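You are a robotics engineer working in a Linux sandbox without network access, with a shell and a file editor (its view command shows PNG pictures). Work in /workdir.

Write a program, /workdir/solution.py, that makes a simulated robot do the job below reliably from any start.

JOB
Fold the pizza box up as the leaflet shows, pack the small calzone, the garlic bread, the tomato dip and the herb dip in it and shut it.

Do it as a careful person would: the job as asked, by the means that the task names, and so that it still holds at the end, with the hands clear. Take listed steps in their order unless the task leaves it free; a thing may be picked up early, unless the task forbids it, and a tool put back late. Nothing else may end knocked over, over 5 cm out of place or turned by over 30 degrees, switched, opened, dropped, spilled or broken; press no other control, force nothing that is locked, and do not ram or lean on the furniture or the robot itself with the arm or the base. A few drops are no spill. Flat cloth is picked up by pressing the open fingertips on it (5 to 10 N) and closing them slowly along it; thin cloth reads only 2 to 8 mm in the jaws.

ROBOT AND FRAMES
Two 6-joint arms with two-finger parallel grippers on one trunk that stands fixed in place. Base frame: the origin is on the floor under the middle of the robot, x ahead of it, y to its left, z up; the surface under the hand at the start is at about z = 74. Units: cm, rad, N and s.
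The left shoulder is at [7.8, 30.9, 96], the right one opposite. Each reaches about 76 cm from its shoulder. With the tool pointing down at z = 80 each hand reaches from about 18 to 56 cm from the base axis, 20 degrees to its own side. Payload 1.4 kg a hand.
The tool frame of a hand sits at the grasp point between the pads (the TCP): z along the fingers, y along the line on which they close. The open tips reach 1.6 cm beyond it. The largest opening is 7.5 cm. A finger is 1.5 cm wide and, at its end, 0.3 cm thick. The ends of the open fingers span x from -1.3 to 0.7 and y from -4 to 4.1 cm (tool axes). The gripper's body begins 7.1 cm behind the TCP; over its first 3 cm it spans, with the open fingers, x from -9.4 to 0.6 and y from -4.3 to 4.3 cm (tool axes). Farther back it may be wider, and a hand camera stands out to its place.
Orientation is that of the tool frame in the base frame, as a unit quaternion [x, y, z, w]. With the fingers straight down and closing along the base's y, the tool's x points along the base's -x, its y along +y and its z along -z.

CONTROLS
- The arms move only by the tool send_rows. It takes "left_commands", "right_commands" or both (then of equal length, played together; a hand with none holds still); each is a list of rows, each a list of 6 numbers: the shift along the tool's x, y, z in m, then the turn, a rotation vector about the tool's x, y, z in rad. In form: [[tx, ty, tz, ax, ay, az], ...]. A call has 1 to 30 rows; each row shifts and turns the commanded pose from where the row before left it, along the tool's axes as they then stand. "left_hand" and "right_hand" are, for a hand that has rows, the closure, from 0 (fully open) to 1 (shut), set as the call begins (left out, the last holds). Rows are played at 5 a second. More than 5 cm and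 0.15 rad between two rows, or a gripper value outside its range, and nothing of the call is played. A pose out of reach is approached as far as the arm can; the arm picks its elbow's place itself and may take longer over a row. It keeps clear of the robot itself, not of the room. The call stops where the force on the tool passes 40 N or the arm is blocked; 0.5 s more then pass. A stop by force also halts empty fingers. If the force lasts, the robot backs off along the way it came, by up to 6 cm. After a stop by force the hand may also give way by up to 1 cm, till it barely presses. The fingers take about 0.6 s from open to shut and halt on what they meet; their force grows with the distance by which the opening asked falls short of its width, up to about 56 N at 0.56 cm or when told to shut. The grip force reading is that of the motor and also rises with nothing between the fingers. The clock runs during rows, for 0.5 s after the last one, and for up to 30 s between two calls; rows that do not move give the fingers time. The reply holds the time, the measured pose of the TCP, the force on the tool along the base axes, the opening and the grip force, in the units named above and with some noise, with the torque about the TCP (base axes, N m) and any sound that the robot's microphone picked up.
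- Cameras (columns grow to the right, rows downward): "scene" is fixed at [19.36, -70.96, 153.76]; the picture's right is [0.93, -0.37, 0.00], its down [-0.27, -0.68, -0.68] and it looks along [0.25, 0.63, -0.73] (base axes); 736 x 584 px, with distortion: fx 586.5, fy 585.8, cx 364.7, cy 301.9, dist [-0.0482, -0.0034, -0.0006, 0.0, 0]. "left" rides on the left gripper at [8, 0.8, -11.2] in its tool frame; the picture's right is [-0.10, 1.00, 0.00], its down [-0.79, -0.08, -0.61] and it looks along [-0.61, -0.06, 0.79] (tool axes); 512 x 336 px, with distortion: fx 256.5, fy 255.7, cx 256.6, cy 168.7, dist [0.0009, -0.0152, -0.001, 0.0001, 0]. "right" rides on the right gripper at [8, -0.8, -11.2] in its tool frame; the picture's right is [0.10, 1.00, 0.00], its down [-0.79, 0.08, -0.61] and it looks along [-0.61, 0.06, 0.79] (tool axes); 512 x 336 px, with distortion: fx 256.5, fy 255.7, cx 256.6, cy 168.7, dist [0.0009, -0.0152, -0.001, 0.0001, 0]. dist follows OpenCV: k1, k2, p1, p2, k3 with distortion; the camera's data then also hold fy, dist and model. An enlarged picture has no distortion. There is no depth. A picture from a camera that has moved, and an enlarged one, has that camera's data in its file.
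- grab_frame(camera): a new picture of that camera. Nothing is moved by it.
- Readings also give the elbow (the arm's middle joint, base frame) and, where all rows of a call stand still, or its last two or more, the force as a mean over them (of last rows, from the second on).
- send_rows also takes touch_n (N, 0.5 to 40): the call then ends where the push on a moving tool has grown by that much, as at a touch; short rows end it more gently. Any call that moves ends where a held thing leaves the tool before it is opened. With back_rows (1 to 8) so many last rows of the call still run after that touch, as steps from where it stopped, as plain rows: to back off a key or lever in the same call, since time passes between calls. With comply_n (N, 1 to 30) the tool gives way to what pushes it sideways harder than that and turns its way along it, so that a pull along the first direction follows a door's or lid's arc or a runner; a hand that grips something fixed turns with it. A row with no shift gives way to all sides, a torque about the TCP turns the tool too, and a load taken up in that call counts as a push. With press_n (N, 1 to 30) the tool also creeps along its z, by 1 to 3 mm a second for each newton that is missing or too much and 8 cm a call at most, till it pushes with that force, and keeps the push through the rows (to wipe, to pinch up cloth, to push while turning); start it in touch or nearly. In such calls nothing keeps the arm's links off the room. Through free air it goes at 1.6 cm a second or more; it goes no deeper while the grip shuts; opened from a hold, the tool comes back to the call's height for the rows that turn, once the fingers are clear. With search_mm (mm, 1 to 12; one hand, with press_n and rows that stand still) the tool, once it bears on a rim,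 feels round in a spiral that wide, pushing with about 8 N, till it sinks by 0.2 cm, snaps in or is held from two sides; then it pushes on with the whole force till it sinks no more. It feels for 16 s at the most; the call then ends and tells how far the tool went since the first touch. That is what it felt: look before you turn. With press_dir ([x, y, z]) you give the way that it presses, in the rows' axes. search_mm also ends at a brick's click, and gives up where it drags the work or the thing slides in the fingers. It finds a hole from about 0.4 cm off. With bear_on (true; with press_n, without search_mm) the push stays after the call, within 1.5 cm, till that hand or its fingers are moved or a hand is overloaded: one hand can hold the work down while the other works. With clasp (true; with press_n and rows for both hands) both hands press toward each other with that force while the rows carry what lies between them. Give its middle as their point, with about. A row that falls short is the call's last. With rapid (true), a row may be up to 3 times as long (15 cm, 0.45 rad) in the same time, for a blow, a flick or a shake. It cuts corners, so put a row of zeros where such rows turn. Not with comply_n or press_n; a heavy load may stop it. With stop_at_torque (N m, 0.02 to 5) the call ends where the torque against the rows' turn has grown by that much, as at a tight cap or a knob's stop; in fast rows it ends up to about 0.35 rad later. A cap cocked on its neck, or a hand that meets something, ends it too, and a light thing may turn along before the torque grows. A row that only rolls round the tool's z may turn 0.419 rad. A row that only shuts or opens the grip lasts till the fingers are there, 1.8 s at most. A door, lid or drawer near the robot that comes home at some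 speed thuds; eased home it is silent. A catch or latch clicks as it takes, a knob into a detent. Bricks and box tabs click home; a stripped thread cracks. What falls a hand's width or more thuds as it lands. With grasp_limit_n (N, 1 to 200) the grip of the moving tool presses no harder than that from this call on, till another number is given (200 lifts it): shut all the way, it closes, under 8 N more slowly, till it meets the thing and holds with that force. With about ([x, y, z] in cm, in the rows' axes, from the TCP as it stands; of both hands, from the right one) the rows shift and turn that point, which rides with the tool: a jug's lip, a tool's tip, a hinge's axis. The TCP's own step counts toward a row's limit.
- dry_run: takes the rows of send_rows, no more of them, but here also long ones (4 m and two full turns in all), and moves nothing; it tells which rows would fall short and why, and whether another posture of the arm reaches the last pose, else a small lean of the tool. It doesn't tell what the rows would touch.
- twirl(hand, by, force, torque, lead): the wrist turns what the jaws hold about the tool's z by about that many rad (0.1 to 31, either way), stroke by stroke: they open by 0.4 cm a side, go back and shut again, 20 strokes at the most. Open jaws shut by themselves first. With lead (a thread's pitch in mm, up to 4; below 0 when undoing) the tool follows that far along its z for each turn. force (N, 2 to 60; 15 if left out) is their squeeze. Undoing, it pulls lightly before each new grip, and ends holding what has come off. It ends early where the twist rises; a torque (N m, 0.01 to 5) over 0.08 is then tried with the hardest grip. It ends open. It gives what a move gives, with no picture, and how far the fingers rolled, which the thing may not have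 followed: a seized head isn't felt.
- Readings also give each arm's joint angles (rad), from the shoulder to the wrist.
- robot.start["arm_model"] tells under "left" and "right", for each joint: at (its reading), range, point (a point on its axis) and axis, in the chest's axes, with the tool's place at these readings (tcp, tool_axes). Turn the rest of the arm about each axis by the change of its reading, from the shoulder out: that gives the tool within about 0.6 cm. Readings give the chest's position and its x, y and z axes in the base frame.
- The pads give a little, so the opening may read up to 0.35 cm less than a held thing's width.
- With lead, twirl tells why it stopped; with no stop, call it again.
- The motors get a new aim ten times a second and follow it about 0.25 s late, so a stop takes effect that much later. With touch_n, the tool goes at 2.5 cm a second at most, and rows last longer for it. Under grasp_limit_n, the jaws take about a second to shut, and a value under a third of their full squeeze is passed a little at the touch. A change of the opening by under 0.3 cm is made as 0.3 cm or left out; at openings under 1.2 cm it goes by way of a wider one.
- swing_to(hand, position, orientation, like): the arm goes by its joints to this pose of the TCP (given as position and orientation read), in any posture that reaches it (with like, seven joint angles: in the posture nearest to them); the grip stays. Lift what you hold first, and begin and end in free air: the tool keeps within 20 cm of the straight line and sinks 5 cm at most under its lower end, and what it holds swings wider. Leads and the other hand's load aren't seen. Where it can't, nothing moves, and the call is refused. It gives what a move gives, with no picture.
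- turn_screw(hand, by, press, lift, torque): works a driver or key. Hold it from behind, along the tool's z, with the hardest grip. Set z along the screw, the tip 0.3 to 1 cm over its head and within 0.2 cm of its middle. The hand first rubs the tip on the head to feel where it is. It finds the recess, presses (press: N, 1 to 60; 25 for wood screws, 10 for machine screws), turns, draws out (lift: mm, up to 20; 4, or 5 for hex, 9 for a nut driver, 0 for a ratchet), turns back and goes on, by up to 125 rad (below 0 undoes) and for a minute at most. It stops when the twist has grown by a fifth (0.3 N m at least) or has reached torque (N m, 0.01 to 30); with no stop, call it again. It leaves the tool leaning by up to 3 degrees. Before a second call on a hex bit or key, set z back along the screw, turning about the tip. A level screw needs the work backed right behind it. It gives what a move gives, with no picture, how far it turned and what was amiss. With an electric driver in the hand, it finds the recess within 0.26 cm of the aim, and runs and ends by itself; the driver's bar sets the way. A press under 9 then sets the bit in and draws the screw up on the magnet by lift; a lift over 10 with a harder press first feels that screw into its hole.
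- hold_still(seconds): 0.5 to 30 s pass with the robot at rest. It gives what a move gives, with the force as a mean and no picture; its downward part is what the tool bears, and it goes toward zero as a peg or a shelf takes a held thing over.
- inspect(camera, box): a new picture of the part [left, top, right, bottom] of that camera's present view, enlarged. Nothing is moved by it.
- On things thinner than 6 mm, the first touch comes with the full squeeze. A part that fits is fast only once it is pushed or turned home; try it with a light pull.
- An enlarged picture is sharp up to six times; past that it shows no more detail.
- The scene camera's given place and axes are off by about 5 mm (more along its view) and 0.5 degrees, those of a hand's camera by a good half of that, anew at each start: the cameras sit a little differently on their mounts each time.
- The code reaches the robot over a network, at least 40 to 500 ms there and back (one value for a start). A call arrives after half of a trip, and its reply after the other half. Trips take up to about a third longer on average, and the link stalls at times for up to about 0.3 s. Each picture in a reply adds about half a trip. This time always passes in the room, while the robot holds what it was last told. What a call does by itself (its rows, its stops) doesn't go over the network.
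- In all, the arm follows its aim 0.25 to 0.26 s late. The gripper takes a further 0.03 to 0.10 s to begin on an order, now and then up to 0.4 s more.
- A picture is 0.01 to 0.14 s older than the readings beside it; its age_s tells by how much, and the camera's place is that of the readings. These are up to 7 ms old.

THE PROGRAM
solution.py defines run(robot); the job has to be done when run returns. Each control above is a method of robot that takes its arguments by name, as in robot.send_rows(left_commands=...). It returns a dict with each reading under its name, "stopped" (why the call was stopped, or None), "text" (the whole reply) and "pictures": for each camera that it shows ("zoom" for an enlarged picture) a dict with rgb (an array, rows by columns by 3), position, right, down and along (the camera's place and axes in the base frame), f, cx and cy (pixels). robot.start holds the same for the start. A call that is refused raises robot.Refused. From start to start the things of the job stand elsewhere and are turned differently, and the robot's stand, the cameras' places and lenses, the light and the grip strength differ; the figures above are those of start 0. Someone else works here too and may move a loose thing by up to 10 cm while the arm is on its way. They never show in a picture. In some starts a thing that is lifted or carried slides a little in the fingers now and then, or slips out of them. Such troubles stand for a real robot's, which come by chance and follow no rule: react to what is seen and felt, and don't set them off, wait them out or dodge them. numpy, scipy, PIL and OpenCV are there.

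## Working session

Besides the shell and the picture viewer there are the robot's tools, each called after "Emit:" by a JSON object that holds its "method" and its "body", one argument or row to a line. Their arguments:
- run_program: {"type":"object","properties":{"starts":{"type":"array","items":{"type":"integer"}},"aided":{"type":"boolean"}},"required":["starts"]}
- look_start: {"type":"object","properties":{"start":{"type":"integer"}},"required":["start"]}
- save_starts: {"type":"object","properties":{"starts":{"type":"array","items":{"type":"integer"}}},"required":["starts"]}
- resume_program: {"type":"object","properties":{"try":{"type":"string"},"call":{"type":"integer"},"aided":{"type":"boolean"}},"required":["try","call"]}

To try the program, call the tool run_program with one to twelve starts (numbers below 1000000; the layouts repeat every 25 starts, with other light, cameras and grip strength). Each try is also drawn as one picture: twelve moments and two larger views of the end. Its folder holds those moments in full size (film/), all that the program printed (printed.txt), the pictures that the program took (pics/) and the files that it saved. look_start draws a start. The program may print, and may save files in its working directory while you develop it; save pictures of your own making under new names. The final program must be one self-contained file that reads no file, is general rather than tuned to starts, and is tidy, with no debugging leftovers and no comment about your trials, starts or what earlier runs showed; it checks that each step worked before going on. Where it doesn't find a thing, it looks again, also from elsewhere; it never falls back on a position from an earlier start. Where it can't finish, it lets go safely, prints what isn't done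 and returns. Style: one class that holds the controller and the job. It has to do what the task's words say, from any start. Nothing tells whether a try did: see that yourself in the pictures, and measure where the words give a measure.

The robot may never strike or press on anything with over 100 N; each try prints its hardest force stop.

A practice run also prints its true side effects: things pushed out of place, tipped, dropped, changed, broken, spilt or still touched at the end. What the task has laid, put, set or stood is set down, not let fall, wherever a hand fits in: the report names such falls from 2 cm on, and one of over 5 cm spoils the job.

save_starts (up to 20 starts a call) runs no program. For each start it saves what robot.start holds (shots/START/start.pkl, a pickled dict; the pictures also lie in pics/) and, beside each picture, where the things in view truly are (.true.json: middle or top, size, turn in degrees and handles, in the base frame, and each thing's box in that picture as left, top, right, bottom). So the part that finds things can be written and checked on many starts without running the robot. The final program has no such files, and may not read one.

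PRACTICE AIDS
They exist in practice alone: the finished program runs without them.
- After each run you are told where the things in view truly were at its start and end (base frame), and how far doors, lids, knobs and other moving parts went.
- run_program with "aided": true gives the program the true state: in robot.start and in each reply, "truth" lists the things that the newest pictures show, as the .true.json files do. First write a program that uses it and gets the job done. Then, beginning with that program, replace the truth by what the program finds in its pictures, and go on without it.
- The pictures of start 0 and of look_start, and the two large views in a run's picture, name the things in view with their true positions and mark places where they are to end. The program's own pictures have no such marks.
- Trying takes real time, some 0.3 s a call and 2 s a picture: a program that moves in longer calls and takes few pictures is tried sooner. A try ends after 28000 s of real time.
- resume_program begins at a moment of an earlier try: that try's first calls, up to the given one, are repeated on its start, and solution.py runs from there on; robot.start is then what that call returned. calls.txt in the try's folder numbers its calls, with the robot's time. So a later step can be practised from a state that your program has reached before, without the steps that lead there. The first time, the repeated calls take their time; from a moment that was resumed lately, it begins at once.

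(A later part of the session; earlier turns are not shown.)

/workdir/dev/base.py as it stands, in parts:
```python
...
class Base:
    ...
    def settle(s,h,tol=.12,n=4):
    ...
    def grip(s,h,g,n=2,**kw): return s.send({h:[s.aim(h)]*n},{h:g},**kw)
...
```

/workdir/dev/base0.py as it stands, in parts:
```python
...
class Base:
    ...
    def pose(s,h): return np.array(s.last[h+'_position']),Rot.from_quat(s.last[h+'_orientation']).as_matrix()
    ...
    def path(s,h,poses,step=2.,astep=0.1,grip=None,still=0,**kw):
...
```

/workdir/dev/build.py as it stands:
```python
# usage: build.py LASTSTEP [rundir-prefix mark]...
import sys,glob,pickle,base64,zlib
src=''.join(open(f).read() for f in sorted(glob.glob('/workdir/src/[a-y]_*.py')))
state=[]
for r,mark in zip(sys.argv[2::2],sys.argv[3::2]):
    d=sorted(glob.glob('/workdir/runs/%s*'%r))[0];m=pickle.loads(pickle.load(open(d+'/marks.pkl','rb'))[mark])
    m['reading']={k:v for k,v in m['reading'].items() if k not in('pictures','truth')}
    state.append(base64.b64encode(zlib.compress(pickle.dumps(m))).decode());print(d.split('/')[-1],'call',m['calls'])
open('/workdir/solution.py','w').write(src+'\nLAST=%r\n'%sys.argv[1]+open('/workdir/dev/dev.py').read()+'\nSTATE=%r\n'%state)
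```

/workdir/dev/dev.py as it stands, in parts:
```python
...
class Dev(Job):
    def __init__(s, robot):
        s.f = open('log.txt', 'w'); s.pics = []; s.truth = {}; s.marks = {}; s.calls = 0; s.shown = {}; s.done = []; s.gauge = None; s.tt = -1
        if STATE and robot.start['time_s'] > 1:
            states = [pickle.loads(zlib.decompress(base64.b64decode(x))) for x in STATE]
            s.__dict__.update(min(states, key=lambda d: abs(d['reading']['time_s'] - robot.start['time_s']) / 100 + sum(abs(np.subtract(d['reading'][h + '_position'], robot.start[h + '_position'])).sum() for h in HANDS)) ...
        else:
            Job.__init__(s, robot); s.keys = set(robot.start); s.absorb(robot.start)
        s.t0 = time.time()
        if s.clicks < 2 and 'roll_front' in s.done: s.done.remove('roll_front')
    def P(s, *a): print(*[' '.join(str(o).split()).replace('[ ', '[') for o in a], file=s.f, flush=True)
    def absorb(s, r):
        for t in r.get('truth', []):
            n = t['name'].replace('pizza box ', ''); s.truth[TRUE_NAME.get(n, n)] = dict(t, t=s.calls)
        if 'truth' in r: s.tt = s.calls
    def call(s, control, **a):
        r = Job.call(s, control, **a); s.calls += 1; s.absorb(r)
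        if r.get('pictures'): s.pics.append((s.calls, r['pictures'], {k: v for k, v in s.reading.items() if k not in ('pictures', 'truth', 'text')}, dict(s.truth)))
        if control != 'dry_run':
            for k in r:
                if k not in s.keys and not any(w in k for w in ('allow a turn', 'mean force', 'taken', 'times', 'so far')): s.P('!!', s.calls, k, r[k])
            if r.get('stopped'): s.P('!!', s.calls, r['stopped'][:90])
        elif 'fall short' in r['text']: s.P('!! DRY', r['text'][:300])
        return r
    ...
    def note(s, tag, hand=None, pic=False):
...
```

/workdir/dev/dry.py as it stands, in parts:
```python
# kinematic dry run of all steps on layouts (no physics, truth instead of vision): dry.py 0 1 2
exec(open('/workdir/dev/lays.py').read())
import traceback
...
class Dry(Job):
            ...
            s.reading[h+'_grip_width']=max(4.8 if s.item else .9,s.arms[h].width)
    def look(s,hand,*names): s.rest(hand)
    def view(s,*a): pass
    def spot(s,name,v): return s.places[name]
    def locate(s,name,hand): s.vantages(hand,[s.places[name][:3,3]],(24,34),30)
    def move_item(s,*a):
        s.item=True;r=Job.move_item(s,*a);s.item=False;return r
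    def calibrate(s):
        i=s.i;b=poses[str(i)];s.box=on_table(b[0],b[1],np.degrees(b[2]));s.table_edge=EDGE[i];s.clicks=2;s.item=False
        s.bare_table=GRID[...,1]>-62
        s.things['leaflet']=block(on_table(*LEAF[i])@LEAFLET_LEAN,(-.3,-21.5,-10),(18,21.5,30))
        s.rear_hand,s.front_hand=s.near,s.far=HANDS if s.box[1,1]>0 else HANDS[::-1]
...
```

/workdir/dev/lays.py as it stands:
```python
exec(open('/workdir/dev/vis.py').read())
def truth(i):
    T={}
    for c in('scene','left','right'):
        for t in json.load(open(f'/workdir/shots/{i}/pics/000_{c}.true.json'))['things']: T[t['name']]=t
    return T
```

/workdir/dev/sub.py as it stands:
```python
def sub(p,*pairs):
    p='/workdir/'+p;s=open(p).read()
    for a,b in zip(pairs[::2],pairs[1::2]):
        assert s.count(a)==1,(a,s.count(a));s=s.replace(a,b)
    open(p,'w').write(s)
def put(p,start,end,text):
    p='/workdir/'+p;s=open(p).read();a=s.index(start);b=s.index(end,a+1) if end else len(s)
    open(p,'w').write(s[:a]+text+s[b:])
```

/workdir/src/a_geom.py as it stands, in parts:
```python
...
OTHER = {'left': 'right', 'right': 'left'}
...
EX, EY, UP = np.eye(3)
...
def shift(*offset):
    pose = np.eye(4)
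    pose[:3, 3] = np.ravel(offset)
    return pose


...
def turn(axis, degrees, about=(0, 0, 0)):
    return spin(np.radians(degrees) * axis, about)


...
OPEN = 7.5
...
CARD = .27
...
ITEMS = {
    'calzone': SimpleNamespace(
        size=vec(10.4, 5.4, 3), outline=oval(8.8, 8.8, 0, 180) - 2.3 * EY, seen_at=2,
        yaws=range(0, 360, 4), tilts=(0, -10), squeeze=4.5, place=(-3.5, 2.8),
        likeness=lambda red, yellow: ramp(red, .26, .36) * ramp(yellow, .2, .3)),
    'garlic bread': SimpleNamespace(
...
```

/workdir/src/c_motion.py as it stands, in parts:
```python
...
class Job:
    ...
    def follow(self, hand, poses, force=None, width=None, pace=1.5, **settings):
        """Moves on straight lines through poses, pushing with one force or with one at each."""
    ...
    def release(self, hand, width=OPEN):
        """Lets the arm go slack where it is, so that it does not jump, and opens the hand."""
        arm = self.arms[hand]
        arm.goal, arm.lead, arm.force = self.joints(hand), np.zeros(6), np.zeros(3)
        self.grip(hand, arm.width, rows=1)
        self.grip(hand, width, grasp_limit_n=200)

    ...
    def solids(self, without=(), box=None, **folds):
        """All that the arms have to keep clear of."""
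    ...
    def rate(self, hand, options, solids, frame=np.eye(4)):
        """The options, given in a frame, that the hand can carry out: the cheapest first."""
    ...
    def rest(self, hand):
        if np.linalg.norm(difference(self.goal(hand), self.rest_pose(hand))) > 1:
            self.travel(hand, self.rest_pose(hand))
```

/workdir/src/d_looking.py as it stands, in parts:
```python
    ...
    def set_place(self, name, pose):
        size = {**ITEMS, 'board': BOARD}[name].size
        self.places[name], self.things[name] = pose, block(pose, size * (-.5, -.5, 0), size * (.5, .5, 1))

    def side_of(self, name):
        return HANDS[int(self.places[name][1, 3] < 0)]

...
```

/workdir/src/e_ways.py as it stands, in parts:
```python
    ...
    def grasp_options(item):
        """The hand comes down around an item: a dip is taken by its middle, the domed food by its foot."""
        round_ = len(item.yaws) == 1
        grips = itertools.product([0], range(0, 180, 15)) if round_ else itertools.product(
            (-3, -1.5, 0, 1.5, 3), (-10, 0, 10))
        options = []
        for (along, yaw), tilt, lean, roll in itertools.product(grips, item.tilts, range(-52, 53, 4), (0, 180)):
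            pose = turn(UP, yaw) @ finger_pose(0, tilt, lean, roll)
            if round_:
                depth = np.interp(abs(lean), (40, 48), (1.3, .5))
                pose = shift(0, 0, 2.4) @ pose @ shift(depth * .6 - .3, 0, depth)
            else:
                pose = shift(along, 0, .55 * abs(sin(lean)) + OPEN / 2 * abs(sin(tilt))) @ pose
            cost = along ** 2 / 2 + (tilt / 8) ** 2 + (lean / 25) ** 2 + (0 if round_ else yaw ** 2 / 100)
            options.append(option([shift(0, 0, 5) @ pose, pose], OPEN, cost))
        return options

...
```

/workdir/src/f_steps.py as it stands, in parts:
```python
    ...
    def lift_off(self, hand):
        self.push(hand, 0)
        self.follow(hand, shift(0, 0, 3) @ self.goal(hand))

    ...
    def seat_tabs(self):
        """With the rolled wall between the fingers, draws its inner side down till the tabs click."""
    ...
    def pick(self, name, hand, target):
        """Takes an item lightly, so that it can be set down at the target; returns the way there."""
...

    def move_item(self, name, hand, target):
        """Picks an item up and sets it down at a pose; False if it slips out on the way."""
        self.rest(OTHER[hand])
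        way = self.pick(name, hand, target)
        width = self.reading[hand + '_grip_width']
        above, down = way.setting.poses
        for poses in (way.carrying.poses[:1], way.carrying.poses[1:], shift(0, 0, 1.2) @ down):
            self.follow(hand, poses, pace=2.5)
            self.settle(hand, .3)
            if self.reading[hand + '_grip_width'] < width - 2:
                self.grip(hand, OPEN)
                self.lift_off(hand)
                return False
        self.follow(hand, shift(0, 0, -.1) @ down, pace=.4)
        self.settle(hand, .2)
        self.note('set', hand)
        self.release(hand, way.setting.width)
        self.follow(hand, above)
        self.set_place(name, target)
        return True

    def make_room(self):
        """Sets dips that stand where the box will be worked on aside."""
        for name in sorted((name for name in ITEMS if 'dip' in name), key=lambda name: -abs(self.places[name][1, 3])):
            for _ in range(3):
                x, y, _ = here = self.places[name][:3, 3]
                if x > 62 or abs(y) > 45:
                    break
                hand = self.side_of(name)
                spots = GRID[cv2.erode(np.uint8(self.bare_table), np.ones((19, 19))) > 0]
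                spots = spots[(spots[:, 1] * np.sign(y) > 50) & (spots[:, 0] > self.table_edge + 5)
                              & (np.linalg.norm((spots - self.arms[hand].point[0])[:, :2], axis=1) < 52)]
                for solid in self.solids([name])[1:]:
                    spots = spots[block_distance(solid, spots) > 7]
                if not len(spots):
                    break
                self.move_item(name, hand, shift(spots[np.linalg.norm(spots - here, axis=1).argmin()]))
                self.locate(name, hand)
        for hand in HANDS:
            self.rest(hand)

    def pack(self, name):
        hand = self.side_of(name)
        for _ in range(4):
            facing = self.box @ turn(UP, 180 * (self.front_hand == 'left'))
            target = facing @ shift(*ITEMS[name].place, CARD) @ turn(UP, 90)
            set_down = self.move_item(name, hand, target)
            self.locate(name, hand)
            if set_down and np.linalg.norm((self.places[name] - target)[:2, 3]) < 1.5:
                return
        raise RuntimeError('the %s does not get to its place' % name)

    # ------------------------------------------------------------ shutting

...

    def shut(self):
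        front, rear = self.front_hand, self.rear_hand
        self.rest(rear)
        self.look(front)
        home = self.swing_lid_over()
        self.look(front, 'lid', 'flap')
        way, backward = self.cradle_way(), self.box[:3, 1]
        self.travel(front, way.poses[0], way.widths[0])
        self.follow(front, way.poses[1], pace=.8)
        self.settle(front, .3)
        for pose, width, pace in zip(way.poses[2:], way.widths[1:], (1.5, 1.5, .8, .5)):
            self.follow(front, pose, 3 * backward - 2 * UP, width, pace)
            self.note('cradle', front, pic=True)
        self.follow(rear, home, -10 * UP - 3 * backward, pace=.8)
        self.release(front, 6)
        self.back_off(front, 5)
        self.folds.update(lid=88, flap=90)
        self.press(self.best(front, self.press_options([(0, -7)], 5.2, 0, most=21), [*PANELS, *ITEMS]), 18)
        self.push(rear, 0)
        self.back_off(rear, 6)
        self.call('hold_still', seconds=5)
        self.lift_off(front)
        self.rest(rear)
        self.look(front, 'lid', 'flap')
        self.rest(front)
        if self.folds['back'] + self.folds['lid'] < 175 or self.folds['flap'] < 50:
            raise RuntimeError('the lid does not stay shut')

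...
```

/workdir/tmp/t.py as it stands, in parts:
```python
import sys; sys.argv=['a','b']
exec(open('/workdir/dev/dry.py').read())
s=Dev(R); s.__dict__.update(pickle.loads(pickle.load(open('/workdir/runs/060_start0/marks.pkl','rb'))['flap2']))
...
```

```bash
cd /workdir && cat > /tmp/e.py <<'E'
import sys;sys.path.insert(0,'/workdir/dev')
from sub import sub,put
sub('src/e_ways.py',"(-3, -1.5, 0, 1.5, 3), (-10, 0, 10))","(-3, -1.5, 0, 1.5, 3), range(-20, 21, 10))")
put('src/f_steps.py','    def move_item(self','    def make_room(self','''    def move_item(self, name, hand, target):
        """Picks an item up and sets it down at a pose, unless it slips out on the way."""
        self.rest(OTHER[hand])
        way = self.pick(name, hand, target)
        width = self.reading[hand + '_grip_width']
        above, down = way.setting.poses
        route = np.concatenate([way.poses[1:], way.carrying.poses, [shift(0, 0, 1.2) @ down]])
        try:
            for poses in (route[1], route[2:-1], route[-1]):
                self.follow(hand, poses, pace=2.5)
                self.settle(hand, .3)
                if self.reading[hand + '_grip_width'] < width - 2:
                    self.grip(hand, OPEN)
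                    return self.lift_off(hand)
            self.follow(hand, shift(0, 0, -.1) @ down, pace=.4)
        except RuntimeError:
            reached = np.linalg.norm((route - self.pose(hand))[:, :3, 3], axis=1).argmin()
            self.holder, self.held_at = hand, route[reached::-1]
            raise
        self.settle(hand, .2)
        self.note('set', hand)
        self.release(hand, way.setting.width)
        self.follow(hand, above)
        self.set_place(name, target)

''')
put('src/f_steps.py','    def pack(self, name):','    # ------------------------------------------------------------ shutting','''    def hemmed_in(self, name, hand, by):
        """Whether an item is much easier to take once another one has gone."""
        costs = [min((way.cost for way in self.rate(hand, self.grasp_options(ITEMS[name]),
                                                    self.solids(gone), self.places[name])), default=99)
                 for gone in ([name], [name, by])]
        return costs[0] > costs[1] + 3

    def pack(self, name):
        hand, item = self.side_of(name), ITEMS[name]
        if name == 'calzone' and self.hemmed_in(name, hand, 'garlic bread'):
            self.pack('garlic bread')
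        for left in range(4, -1, -1):
            facing = self.box @ turn(UP, 180 * (self.front_hand == 'left'))
            target = facing @ shift(*item.place, CARD) @ turn(UP, 90)
            miss = np.linalg.inv(target) @ self.places[name]
            if np.linalg.norm(miss[:2, 3]) < 1.5 and (len(item.yaws) == 1 or abs(miss[1, 0]) < .4):
                return
            if left:
                self.move_item(name, hand, target)
                self.look(hand)
                self.locate(name, hand)
        raise RuntimeError('the %s does not get to its place' % name)

''')
sub('src/f_steps.py','''    def shut(self):
        front, rear = self.front_hand, self.rear_hand
''','''    def is_shut(self):
        return self.folds['back'] + self.folds['lid'] > 175 and self.folds['flap'] > 50

    def shut(self):
        front, rear = self.front_hand, self.rear_hand
        if self.is_shut():
            return
''',"if self.folds['back'] + self.folds['lid'] < 175 or self.folds['flap'] < 50:","if not self.is_shut():")
sub('dev/dev.py',"        if s.clicks < 2 and 'roll_front' in s.done: s.done.remove('roll_front')\n","",
"if r.get('stopped'): s.P('!!', s.calls, r['stopped'][:90])","if r.get('stopped'): s.P('!!', s.calls, r['stopped'][:70])",
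"'taken', 'times', 'so far'","'taken', 'times', 'so far', 'stopped in'")
sub('dev/dry.py',"s.clicks=2;","","    def look(s,hand,*names): s.rest(hand)\n","    def look(s,hand,*names): s.rest(hand)\n    def seat_tabs(s): s.clicks=2;Job.seat_tabs(s)\n")
E
python3 /tmp/e.py && export OMP_NUM_THREADS=1 OPENBLAS_NUM_THREADS=1 && (python3 dev/dry.py 9 16 20 > /tmp/p1.txt 2>&1 & python3 dev/dry.py 21 22 23 > /tmp/p2.txt 2>&1; wait; cat /tmp/p1.txt /tmp/p2.txt | cut -c1-400)
```

```text
9 he[0.0 0.0 1.3]z5 to[0.6 0.0 1.3]z5 42,-9,14:2.5 44,-9,6:2.4 39,-9,10:1.4 39,-3,21:1.0 40,-3,13:2.2 39,-3,20:0.8 39,-3,20:0.3 43,-12,19:1.4 43,-17,19:0.0 44,-20,17:0.8 40,-12,13:0.4 40,-12,13:0.6 ca[8.3 4.8 5.0]z12 ga[3.1 4.7 4.3]z10 to[0.4 1.6 2.2]z10 he[0.0 2.1 2.3]z10 36s
16 to[0.0 1.2 1.4]z5 45,-9,22:4.0 44,-9,6:2.4 39,-9,2:3.5 42,-3,21:1.7 42,-3,21:2.4 42,-3,20:1.1 42,-3,20:0.6 43,-12,19:1.4 43,-17,19:0.0 44,-20,17:0.8 40,-12,5:0.4 40,-12,5:0.8 ca[7.6 5.8 3.8]z12 ga[2.8 2.0 3.0]z12 to[0.4 1.8 2.9]z10 he[1.8 0.9 2.3]z10 30s
20 he[0.0 0.0 1.3]z5 42,-16,14:3.6 44,-14,6:2.6 39,-16,10:2.5 42,-13,29:3.2 40,-13,25:3.4 40,-10,28:1.7 40,-10,28:1.3 43,-17,19:3.6 43,-17,19:0.0 44,-20,17:0.8 40,-12,13:0.4 40,-12,9:0.6 ca[0.0 3.5 5.3]z20 ga[0.1 4.6 7.5]z24 to[0.0 1.3 2.2]z10 he[0.0 2.2 2.3]z10 34s
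21 he[0.0 0.0 1.3]z5 to[0.0 0.0 1.3]z5 42,-9,14:2.5 44,-9,6:2.4 39,-9,10:1.4 39,-3,21:1.0 40,-3,13:2.2 39,-3,20:0.8 39,-3,20:0.3 43,-12,19:1.4 43,-17,19:0.0 44,-20,17:0.8 40,-12,13:0.4 40,-12,13:0.6 ga[1.3 2.4 2.7]z10 ca[8.7 7.0 4.2]z14 to[0.0 1.8 2.3]z10 he[0.0 2.1 2.3]z10 34s
22 45,9,158:4.0 44,9,174:2.4 42,9,170:2.6 44,3,159:1.9 44,3,163:2.3 44,3,160:0.9 44,3,160:1.1 43,12,161:1.4 43,17,161:0.0 44,18,163:0.9 43,10,167:0.6 43,12,167:0.8 ca[0.2 0.7 2.7]z10 ga[2.3 2.1 3.0]z10 to[0.0 2.9 5.1]z21 he[1.4 1.3 3.1]z13 35s
23 he[0.0 0.0 1.3]z5 to[0.0 0.0 1.3]z5 39,-9,10:2.0 44,-9,6:2.4 39,-9,10:1.4 39,-3,21:1.0 40,-3,13:2.2 39,-3,20:0.8 39,-3,20:0.3 43,-12,19:1.4 43,-17,19:0.0 44,-20,17:0.8 40,-12,13:0.4 40,-12,13:0.6 ca[0.0 3.1 4.6]z20 ga[0.7 2.1 2.7]z10 to[0.0 1.8 2.2]z10 he[0.0 2.1 2.2]z10 32s
```

```bash
cd /workdir && python3 dev/build.py shut && python3 -c "import ast;ast.parse(open('solution.py').read())"
```

```text
(no output)
```

Emit:
{"method": "run_program", "body": {
  "starts": [28,33,34,35,37,40,41,43,45,46,48,49],
  "aided": true
}}

```text
start 28: the program ran to its end; ended at 2160 s after 1355 calls; force stops 0; side effects: none; picture: runs/069_start28/film.png
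truly, at the start (base frame, cm): pizza box middle [33.2, -4.2, 74.1], turned 0.0 degrees; small calzone middle [41.9, 45.3, 76.5], turned 132.0 degrees; pizza box inside top [33.2, -4.0, 74.3], turned 0.0 degrees; garlic bread middle [33.1, 55.1, 76.2], turned 132.0 degrees; tomato dip middle [40.1, -32.6, 75.5], turned -47.0 degrees; herb dip middle [39.2, -46.2, 75.5], turned 153.0 degrees; pizza box front wall middle [33.2, -16.8, 74.1], turned to -0.0 degrees (shut 90.0, open 0.0); pizza box wall top middle [33.3, -19.6, 74.1], turned to -0.0 degrees (shut 90.0, open 0.0); pizza box inner wall middle [33.3, -22.3, 74.1], turned to 0.0 degrees (shut 90.0, open 0.0); pizza box right front ear middle [45.3, -16.9, 74.1], turned to -0.0 degrees (shut 90.0, open 0.0); pizza box lid middle [33.1, 20.6, 74.1], turned to 0.0 degrees (shut 90.0, open 0.0); pizza box back wall middle [33.2, 8.5, 74.1], turned to -0.0 degrees (shut 90.0, open 0.0); pizza box left lid wing middle [22.0, 20.9, 74.1], turned to 0.0 degrees (shut 90.0, open 0.0); pizza box right side middle [45.3, -4.1, 74.1], turned to 0.0 degrees (shut 90.0, open 0.0); pizza box left front ear middle [21.1, -16.9, 74.1], turned to -0.0 degrees (shut 90.0, open 0.0); pizza box left back ear middle [21.1, 8.4, 74.1], turned to 0.0 degrees (shut 90.0, open 0.0)
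truly, at the end (base frame, cm): pizza box middle [40.4, -14.6, 74.1], turned 9.0 degrees; pizza box left front ear middle [35.2, -25.3, 76.6], turned to 89.6 degrees (shut 90.0, open 0.0); pizza box wall top middle [41.9, -24.3, 79.1], turned to 87.6 degrees (shut 90.0, open 0.0); serving board middle [38.1, 49.8, 74.5], turned 42.0 degrees; pizza box front wall middle [41.9, -24.6, 76.6], turned to 89.4 degrees (shut 90.0, open 0.0); pizza box inner wall middle [41.8, -23.9, 76.7], turned to 91.6 degrees (shut 90.0, open 0.0); pizza box lid flap middle [41.8, -23.5, 76.4], turned to 85.9 degrees (shut 90.0, open 0.0); pizza box left side middle [30.8, -16.0, 76.6], turned to 89.6 degrees (shut 90.0, open 0.0); pizza box left lid wing middle [31.2, -15.5, 76.8], turned to 90.0 degrees (shut 90.0, open 0.0); pizza box lid middle [40.3, -13.9, 78.7], turned to 93.9 degrees (shut 90.0, open 0.0); pizza box left back ear middle [32.1, -5.9, 76.6], turned to 91.3 degrees (shut 90.0, open 0.0); pizza box right side middle [50.0, -13.1, 76.6], turned to 89.6 degrees (shut 90.0, open 0.0); pizza box back wall middle [38.9, -4.4, 76.6], turned to 88.1 degrees (shut 90.0, open 0.0)
truly, parts that move: pizza box front wall turns from 90 (shut) to 0 (open) degrees: -0 at the start, -0 to 93.9 on the way, 89.4 at the end; pizza box wall top turns from 90 (shut) to 0 (open) degrees: -0 at the start, -1.5 to 98.4 on the way, 87.6 at the end; pizza box inner wall turns from 90 (shut) to 0 (open) degrees: 0 at the start, -1.5 to 110 on the way, 91.6 at the end; pizza box right front ear turns from 90 (shut) to 0 (open) degrees: -0 at the start, -31.2 to 140.6 on the way, 89.6 at the end; pizza box lid turns from 90 (shut) to 0 (open) degrees: 0 at the start, -1.5 to 93.9 on the way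, 93.9 at the end; pizza box back wall turns from 90 (shut) to 0 (open) degrees: -0 at the start, -1.7 to 90.9 on the way, 88.1 at the end; pizza box left lid wing turns from 90 (shut) to 0 (open) degrees: 0 at the start, -0.5 to 150.7 on the way, 90 at the end; pizza box right side turns from 90 (shut) to 0 (open) degrees: 0 at the start, 0 to 144.8 on the way, 89.6 at the end

start 33: the program ran to its end; ended at 2000 s after 1506 calls; force stops 0; side effects: none; picture: runs/069_start33/film.png
truly, at the start (base frame, cm): pizza box middle [46.2, 8.3, 74.1], turned -16.0 degrees; small calzone middle [58.6, 55.3, 76.5], turned 144.0 degrees; pizza box inside top [46.2, 8.5, 74.3], turned -16.0 degrees; garlic bread middle [48.1, 63.1, 76.2], turned 144.0 degrees; tomato dip middle [72.5, -24.2, 75.5], turned -78.0 degrees; herb dip middle [49.0, -26.7, 75.5], turned 95.0 degrees; pizza box left lid wing middle [42.2, 35.4, 74.1], turned to 0.0 degrees (shut 90.0, open 0.0); pizza box left back ear middle [37.9, 23.7, 74.1], turned to 0.0 degrees (shut 90.0, open 0.0); serving board middle [53.9, 58.9, 74.5], turned 54.0 degrees; pizza box inner wall middle [41.3, -9.2, 74.1], turned to 0.0 degrees (shut 90.0, open 0.0); pizza box lid flap middle [56.0, 43.3, 74.1], turned to 0.0 degrees (shut 90.0, open 0.0); pizza box wall top middle [42.0, -6.5, 74.1], turned to -0.0 degrees (shut 90.0, open 0.0); pizza box lid middle [52.9, 32.1, 74.1], turned to 0.0 degrees (shut 90.0, open 0.0)
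truly, at the end (base frame, cm): pizza box middle [41.0, -11.5, 74.1], turned -1.0 degrees; small calzone middle [37.4, -8.6, 75.8], turned 89.0 degrees; garlic bread middle [45.2, -8.7, 75.5], turned 89.0 degrees; tomato dip middle [36.7, -17.2, 75.8], turned -4.0 degrees; herb dip middle [46.0, -16.6, 75.8], turned 169.0 degrees; pizza box lid flap middle [40.8, -18.7, 90.5], turned to -14.4 degrees (shut 90.0, open 0.0); pizza box left front ear middle [34.0, -21.2, 76.6], turned to 89.6 degrees (shut 90.0, open 0.0); pizza box wall top middle [40.8, -21.4, 79.1], turned to 90.3 degrees (shut 90.0, open 0.0); pizza box front wall middle [40.8, -21.7, 76.6], turned to 89.4 degrees (shut 90.0, open 0.0); pizza box inner wall middle [40.8, -21.0, 76.6], turned to 88.8 degrees (shut 90.0, open 0.0); pizza box left lid wing middle [31.7, -10.2, 82.6], turned to 88.6 degrees (shut 90.0, open 0.0); pizza box left side middle [31.3, -11.4, 76.6], turned to 89.6 degrees (shut 90.0, open 0.0); pizza box lid middle [41.0, -9.0, 84.0], turned to 65.4 degrees (shut 90.0, open 0.0); pizza box right lid wing middle [50.2, -10.5, 82.6], turned to 88.7 degrees (shut 90.0, open 0.0); pizza box right side middle [50.6, -11.7, 76.6], turned to 89.6 degrees (shut 90.0, open 0.0); serving board middle [54.0, 59.0, 74.5], turned 53.0 degrees
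truly, parts that move: pizza box left lid wing turns from 90 (shut) to 0 (open) degrees: 0 at the start, -0.2 to 148.7 on the way, 88.6 at the end; pizza box left back ear turns from 90 (shut) to 0 (open) degrees: 0 at the start, -17.3 to 161.3 on the way, 89.2 at the end; pizza box inner wall turns from 90 (shut) to 0 (open) degrees: 0 at the start, -1.5 to 110.6 on the way, 88.8 at the end; pizza box lid flap turns from 90 (shut) to 0 (open) degrees: 0 at the start, -69.4 to 110.4 on the way, -14.4 at the end; pizza box wall top turns from 90 (shut) to 0 (open) degrees: -0 at the start, -1.4 to 98.3 on the way, 90.3 at the end; pizza box lid turns from 90 (shut) to 0 (open) degrees: 0 at the start, -1.5 to 94.7 on the way, 65.4 at the end; pizza box left side turns from 90 (shut) to 0 (open) degrees: 0 at the start, 0 to 143.5 on the way, 89.6 at the end; pizza box back wall turns from 90 (shut) to 0 (open) degrees: -0 at the start, -2.9 to 90.9 on the way, 83.3 at the end
Could not shut the box: the lid does not stay shut.
Could not shut the box: the right hand cannot get at its work.
Could not shut the box: the right hand cannot get at its work.

start 34: the program ran to its end; ended at 2147 s after 1621 calls; force stops 0; side effects: none; picture: runs/069_start34/film.png
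truly, at the start (base frame, cm): pizza box middle [44.6, -3.1, 74.1], turned 24.0 degrees; small calzone middle [64.8, 44.2, 76.5], turned -100.0 degrees; pizza box inside top [44.5, -3.0, 74.3], turned 24.0 degrees; garlic bread middle [62.4, 31.3, 76.2], turned -100.0 degrees; tomato dip middle [58.7, -36.7, 75.5], turned 29.0 degrees; herb dip middle [43.4, -39.8, 75.5], turned -109.0 degrees; pizza box left side middle [33.5, -8.1, 74.1], turned to 0.0 degrees (shut 90.0, open 0.0); pizza box left front ear middle [38.8, -19.7, 74.1], turned to -0.0 degrees (shut 90.0, open 0.0); pizza box lid flap middle [29.6, 30.0, 74.1], turned to 0.0 degrees (shut 90.0, open 0.0); pizza box left back ear middle [28.4, 3.4, 74.1], turned to 0.0 degrees (shut 90.0, open 0.0); pizza box front wall middle [49.8, -14.6, 74.1], turned to -0.0 degrees (shut 90.0, open 0.0); pizza box wall top middle [50.9, -17.1, 74.1], turned to -0.0 degrees (shut 90.0, open 0.0); pizza box inner wall middle [52.1, -19.6, 74.1], turned to 0.0 degrees (shut 90.0, open 0.0); pizza box back wall middle [39.4, 8.4, 74.1], turned to -0.0 degrees (shut 90.0, open 0.0); pizza box lid middle [34.4, 19.4, 74.1], turned to 0.0 degrees (shut 90.0, open 0.0); pizza box right lid wing middle [44.4, 24.3, 74.1], turned to 0.0 degrees (shut 90.0, open 0.0)
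truly, at the end (base frame, cm): pizza box middle [44.3, -24.7, 74.1], turned 16.0 degrees; small calzone middle [39.4, -22.0, 75.8], turned 96.0 degrees; pizza box inside top [44.3, -24.5, 74.3], turned 16.0 degrees; garlic bread middle [48.4, -21.4, 75.5], turned -71.0 degrees; tomato dip middle [41.2, -30.6, 75.8], turned -19.0 degrees; herb dip middle [50.4, -28.6, 75.8], turned 176.0 degrees; pizza box left side middle [35.0, -27.4, 76.6], turned to 89.2 degrees (shut 90.0, open 0.0); pizza box left front ear middle [40.5, -36.0, 76.6], turned to 89.6 degrees (shut 90.0, open 0.0); pizza box wall top middle [47.0, -34.2, 79.1], turned to 88.2 degrees (shut 90.0, open 0.0); pizza box inner wall middle [46.9, -33.8, 76.7], turned to 91.0 degrees (shut 90.0, open 0.0); pizza box front wall middle [47.1, -34.5, 76.6], turned to 89.4 degrees (shut 90.0, open 0.0); pizza box left back ear middle [35.0, -17.3, 76.6], turned to 92.6 degrees (shut 90.0, open 0.0); pizza box left lid wing middle [29.9, -8.8, 84.5], turned to 84.6 degrees (shut 90.0, open 0.0); pizza box back wall middle [40.8, -12.6, 74.8], turned to 14.2 degrees (shut 90.0, open 0.0); pizza box right side middle [53.6, -22.0, 76.6], turned to 89.2 degrees (shut 90.0, open 0.0); pizza box lid middle [38.6, -4.9, 83.1], turned to 39.4 degrees (shut 90.0, open 0.0)
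truly, parts that move: pizza box left side turns from 90 (shut) to 0 (open) degrees: 0 at the start, 0 to 142.9 on the way, 89.2 at the end; pizza box left front ear turns from 90 (shut) to 0 (open) degrees: -0 at the start, -32.2 to 139.6 on the way, 89.6 at the end; pizza box lid flap turns from 90 (shut) to 0 (open) degrees: 0 at the start, -17.3 to 109.2 on the way, 60.7 at the end; pizza box left back ear turns from 90 (shut) to 0 (open) degrees: 0 at the start, -14.8 to 155.1 on the way, 92.6 at the end; pizza box front wall turns from 90 (shut) to 0 (open) degrees: -0 at the start, -0 to 94.5 on the way, 89.4 at the end; pizza box wall top turns from 90 (shut) to 0 (open) degrees: -0 at the start, -1.6 to 98.3 on the way, 88.2 at the end; pizza box inner wall turns from 90 (shut) to 0 (open) degrees: 0 at the start, -1.5 to 110.8 on the way, 91 at the end; pizza box back wall turns from 90 (shut) to 0 (open) degrees: -0 at the start, -2.7 to 37.4 on the way, 14.2 at the end
Could not shut the box: the box does not look as it should.
Could not shut the box: a pose is out of reach.
Could not shut the box: a pose is out of reach.

start 35: the program ran to its end; ended at 1862 s after 1541 calls; force stops 0; side effects: none; picture: runs/069_start35/film.png
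truly, at the start (base frame, cm): pizza box middle [45.8, -5.3, 74.1], turned -13.0 degrees; small calzone middle [61.8, 41.9, 76.5], turned 139.0 degrees; pizza box inside top [45.9, -5.1, 74.3], turned -13.0 degrees; garlic bread middle [51.9, 50.7, 76.2], turned 139.0 degrees; tomato dip middle [36.9, -32.8, 75.5], turned 127.0 degrees; herb dip middle [54.3, -40.0, 75.5], turned -11.0 degrees; pizza box left front ear middle [31.1, -14.9, 74.1], turned to -0.0 degrees (shut 90.0, open 0.0); pizza box left side middle [34.0, -2.5, 74.1], turned to 0.0 degrees (shut 90.0, open 0.0); pizza box front wall middle [42.9, -17.6, 74.1], turned to -0.0 degrees (shut 90.0, open 0.0); pizza box wall top middle [42.2, -20.3, 74.1], turned to -0.0 degrees (shut 90.0, open 0.0); pizza box inner wall middle [41.6, -23.0, 74.1], turned to 0.0 degrees (shut 90.0, open 0.0); pizza box left back ear middle [37.0, 9.7, 74.1], turned to 0.0 degrees (shut 90.0, open 0.0); pizza box right front ear middle [54.6, -20.5, 74.1], turned to -0.0 degrees (shut 90.0, open 0.0); pizza box back wall middle [48.8, 7.0, 74.1], turned to -0.0 degrees (shut 90.0, open 0.0); pizza box right side middle [57.6, -8.1, 74.1], turned to 0.0 degrees (shut 90.0, open 0.0); pizza box left lid wing middle [40.8, 21.6, 74.1], turned to 0.0 degrees (shut 90.0, open 0.0)
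truly, at the end (base frame, cm): pizza box middle [38.6, -8.3, 74.1], turned 9.0 degrees; pizza box left front ear middle [33.4, -19.0, 76.6], turned to 89.6 degrees (shut 90.0, open 0.0); pizza box wall top middle [40.1, -18.0, 79.1], turned to 89.1 degrees (shut 90.0, open 0.0); pizza box front wall middle [40.1, -18.3, 76.6], turned to 89.4 degrees (shut 90.0, open 0.0); pizza box inner wall middle [40.0, -17.6, 76.7], turned to 90.1 degrees (shut 90.0, open 0.0); pizza box left side middle [29.0, -9.7, 76.6], turned to 89.4 degrees (shut 90.0, open 0.0); pizza box left lid wing middle [29.4, -9.4, 76.8], turned to 88.4 degrees (shut 90.0, open 0.0); pizza box lid middle [38.5, -7.8, 78.7], turned to 92.0 degrees (shut 90.0, open 0.0); serving board middle [57.4, 46.0, 74.5], turned 49.0 degrees; pizza box back wall middle [37.1, 1.8, 76.6], turned to 90.0 degrees (shut 90.0, open 0.0); pizza box right lid wing middle [47.7, -6.7, 76.8], turned to 88.4 degrees (shut 90.0, open 0.0); pizza box right side middle [48.2, -6.8, 76.6], turned to 89.4 degrees (shut 90.0, open 0.0); pizza box left back ear middle [30.3, 0.4, 76.6], turned to 89.7 degrees (shut 90.0, open 0.0)
truly, parts that move: pizza box left front ear turns from 90 (shut) to 0 (open) degrees: -0 at the start, -32.2 to 141.1 on the way, 89.6 at the end; pizza box left side turns from 90 (shut) to 0 (open) degrees: 0 at the start, 0 to 142.9 on the way, 89.4 at the end; pizza box front wall turns from 90 (shut) to 0 (open) degrees: -0 at the start, -0 to 93.7 on the way, 89.4 at the end; pizza box wall top turns from 90 (shut) to 0 (open) degrees: -0 at the start, -1.5 to 98.3 on the way, 89.1 at the end; pizza box inner wall turns from 90 (shut) to 0 (open) degrees: 0 at the start, -1.5 to 110.2 on the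 way, 90.1 at the end; pizza box left back ear turns from 90 (shut) to 0 (open) degrees: 0 at the start, -14.9 to 151.9 on the way, 89.7 at the end; pizza box right front ear turns from 90 (shut) to 0 (open) degrees: -0 at the start, -32.5 to 141.5 on the way, 89.6 at the end; pizza box back wall turns from 90 (shut) to 0 (open) degrees: -0 at the start, -2.1 to 90.5 on the way, 90 at the end
Could not shut the box: the lid does not stay shut.

start 37: the program ran to its end; ended at 1907 s after 1461 calls; force stops 0; side effects: none; picture: runs/069_start37/film.png
truly, at the start (base frame, cm): pizza box middle [47.7, -13.2, 74.1], turned 14.0 degrees; small calzone middle [42.3, 38.5, 76.5], turned 30.0 degrees; pizza box inside top [47.7, -13.0, 74.3], turned 14.0 degrees; garlic bread middle [53.8, 45.0, 76.2], turned 31.0 degrees; tomato dip middle [43.4, -47.7, 75.5], turned 139.0 degrees; herb dip middle [75.4, -34.4, 75.5], turned -166.0 degrees; serving board middle [47.6, 41.4, 74.5], turned -59.0 degrees; pizza box left front ear middle [39.0, -28.5, 74.1], turned to -0.0 degrees (shut 90.0, open 0.0); pizza box lid flap middle [39.0, 22.1, 74.1], turned to 0.0 degrees (shut 90.0, open 0.0); pizza box inner wall middle [52.1, -30.8, 74.1], turned to 0.0 degrees (shut 90.0, open 0.0); pizza box wall top middle [51.4, -28.1, 74.1], turned to -0.0 degrees (shut 90.0, open 0.0); pizza box left side middle [36.0, -16.1, 74.1], turned to 0.0 degrees (shut 90.0, open 0.0); pizza box front wall middle [50.8, -25.4, 74.1], turned to -0.0 degrees (shut 90.0, open 0.0); pizza box left lid wing middle [30.9, 8.5, 74.1], turned to 0.0 degrees (shut 90.0, open 0.0); pizza box lid middle [41.8, 10.8, 74.1], turned to 0.0 degrees (shut 90.0, open 0.0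)
truly, at the end (base frame, cm): pizza box middle [39.0, -10.7, 74.1], turned -4.0 degrees; small calzone middle [36.1, -7.9, 75.8], turned -93.0 degrees; pizza box inside top [39.0, -10.5, 74.3], turned -4.0 degrees; garlic bread middle [43.2, -7.9, 75.5], turned -93.0 degrees; tomato dip middle [33.6, -16.0, 75.8], turned -152.0 degrees; herb dip middle [44.1, -17.2, 75.8], turned 145.0 degrees; pizza box lid flap middle [38.5, -17.5, 90.9], turned to -14.6 degrees (shut 90.0, open 0.0); pizza box wall top middle [38.3, -20.5, 79.1], turned to 89.3 degrees (shut 90.0, open 0.0); pizza box left front ear middle [31.5, -20.0, 76.6], turned to 89.6 degrees (shut 90.0, open 0.0); pizza box front wall middle [38.2, -20.9, 76.6], turned to 89.4 degrees (shut 90.0, open 0.0); pizza box inner wall middle [38.3, -20.1, 76.6], turned to 89.8 degrees (shut 90.0, open 0.0); serving board middle [47.6, 41.4, 74.5], turned -59.0 degrees; pizza box left lid wing middle [29.8, -8.7, 82.8], turned to 88.5 degrees (shut 90.0, open 0.0); pizza box lid middle [39.2, -8.1, 84.2], turned to 64.4 degrees (shut 90.0, open 0.0); pizza box left side middle [29.3, -10.0, 76.6], turned to 89.6 degrees (shut 90.0, open 0.0); pizza box right lid wing middle [48.3, -10.1, 82.8], turned to 88.7 degrees (shut 90.0, open 0.0)
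truly, parts that move: pizza box left front ear turns from 90 (shut) to 0 (open) degrees: -0 at the start, -33.3 to 140.6 on the way, 89.6 at the end; pizza box lid flap turns from 90 (shut) to 0 (open) degrees: 0 at the start, -68.4 to 108.5 on the way, -14.6 at the end; pizza box inner wall turns from 90 (shut) to 0 (open) degrees: 0 at the start, -1.4 to 110.2 on the way, 89.8 at the end; pizza box wall top turns from 90 (shut) to 0 (open) degrees: -0 at the start, -2 to 98.3 on the way, 89.3 at the end; pizza box left side turns from 90 (shut) to 0 (open) degrees: 0 at the start, 0 to 143.3 on the way, 89.6 at the end; pizza box front wall turns from 90 (shut) to 0 (open) degrees: -0 at the start, -0 to 94 on the way, 89.4 at the end; pizza box left lid wing turns from 90 (shut) to 0 (open) degrees: 0 at the start, -0.5 to 148.2 on the way, 88.5 at the end; pizza box lid turns from 90 (shut) to 0 (open) degrees: 0 at the start, -1.5 to 94.7 on the way, 64.4 at the end
Could not pack the herb dip: the herb dip cannot be taken.
Could not shut the box: the lid does not stay shut.
Could not shut the box: the right hand cannot get at its work.
Could not shut the box: the right hand cannot get at its work.

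start 40: the program ran to its end; ended at 1981 s after 1532 calls; force stops 0; side effects: none; picture: runs/069_start40/film.png
truly, at the start (base frame, cm): pizza box middle [48.3, -2.3, 74.1], turned 16.0 degrees; small calzone middle [66.5, 50.4, 76.5], turned 156.0 degrees; pizza box inside top [48.3, -2.2, 74.3], turned 16.0 degrees; garlic bread middle [54.5, 56.0, 76.2], turned 156.0 degrees; tomato dip middle [70.2, -27.2, 75.5], turned -51.0 degrees; herb dip middle [58.3, -28.5, 75.5], turned 173.0 degrees; pizza box lid flap middle [38.6, 32.7, 74.1], turned to 0.0 degrees (shut 90.0, open 0.0); pizza box left front ear middle [40.1, -17.8, 74.1], turned to -0.0 degrees (shut 90.0, open 0.0); serving board middle [61.0, 53.0, 74.5], turned 66.0 degrees; pizza box inner wall middle [53.2, -19.8, 74.1], turned to 0.0 degrees (shut 90.0, open 0.0); pizza box wall top middle [52.5, -17.2, 74.1], turned to -0.0 degrees (shut 90.0, open 0.0); pizza box lid middle [41.7, 21.5, 74.1], turned to 0.0 degrees (shut 90.0, open 0.0); pizza box front wall middle [51.7, -14.5, 74.1], turned to -0.0 degrees (shut 90.0, open 0.0); pizza box left lid wing middle [30.9, 18.8, 74.1], turned to 0.0 degrees (shut 90.0, open 0.0); pizza box right lid wing middle [52.3, 24.8, 74.1], turned to 0.0 degrees (shut 90.0, open 0.0)
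truly, at the end (base frame, cm): pizza box middle [41.5, -12.4, 74.1], turned 10.0 degrees; small calzone middle [37.7, -10.6, 75.8], turned 101.0 degrees; garlic bread middle [45.4, -10.6, 75.5], turned 98.0 degrees; tomato dip middle [38.3, -18.6, 75.8], turned 49.0 degrees; herb dip middle [47.5, -17.7, 75.8], turned 123.0 degrees; pizza box left front ear middle [36.6, -23.3, 76.7], turned to 89.6 degrees (shut 90.0, open 0.0); pizza box wall top middle [43.3, -22.1, 79.1], turned to 89.2 degrees (shut 90.0, open 0.0); pizza box lid flap middle [42.4, -17.1, 83.2], turned to 63.2 degrees (shut 90.0, open 0.0); pizza box front wall middle [43.3, -22.4, 76.6], turned to 89.4 degrees (shut 90.0, open 0.0); pizza box left side middle [32.0, -14.1, 76.6], turned to 89.0 degrees (shut 90.0, open 0.0); pizza box right front ear middle [49.9, -20.8, 76.6], turned to 89.6 degrees (shut 90.0, open 0.0); pizza box left lid wing middle [32.1, -9.5, 78.9], turned to 102.5 degrees (shut 90.0, open 0.0); pizza box lid middle [40.5, -6.9, 80.5], turned to 125.9 degrees (shut 90.0, open 0.0); pizza box left back ear middle [31.1, -7.1, 76.6], turned to 172.0 degrees (shut 90.0, open 0.0); pizza box right side middle [51.0, -10.6, 76.6], turned to 89.1 degrees (shut 90.0, open 0.0); pizza box right lid wing middle [49.3, -6.4, 78.9], turned to 102.5 degrees (shut 90.0, open 0.0)
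truly, parts that move: pizza box lid flap turns from 90 (shut) to 0 (open) degrees: 0 at the start, -20.1 to 109.8 on the way, 63.2 at the end; pizza box left front ear turns from 90 (shut) to 0 (open) degrees: -0 at the start, -30.4 to 147 on the way, 89.6 at the end; pizza box inner wall turns from 90 (shut) to 0 (open) degrees: 0 at the start, -1.5 to 109 on the way, 90 at the end; pizza box wall top turns from 90 (shut) to 0 (open) degrees: -0 at the start, -1.5 to 98.3 on the way, 89.2 at the end; pizza box lid turns from 90 (shut) to 0 (open) degrees: 0 at the start, -1.5 to 127 on the way, 125.9 at the end; pizza box front wall turns from 90 (shut) to 0 (open) degrees: -0 at the start, -0 to 93.5 on the way, 89.4 at the end; pizza box left lid wing turns from 90 (shut) to 0 (open) degrees: 0 at the start, -0.4 to 148.6 on the way, 102.5 at the end; pizza box right lid wing turns from 90 (shut) to 0 (open) degrees: 0 at the start, 0 to 149.6 on the way, 102.5 at the end
Could not shut the box: the lid does not stay shut.

start 41: the program ran to its end; ended at 564 s after 445 calls; force stops 0; side effects: none; picture: runs/069_start41/film.png
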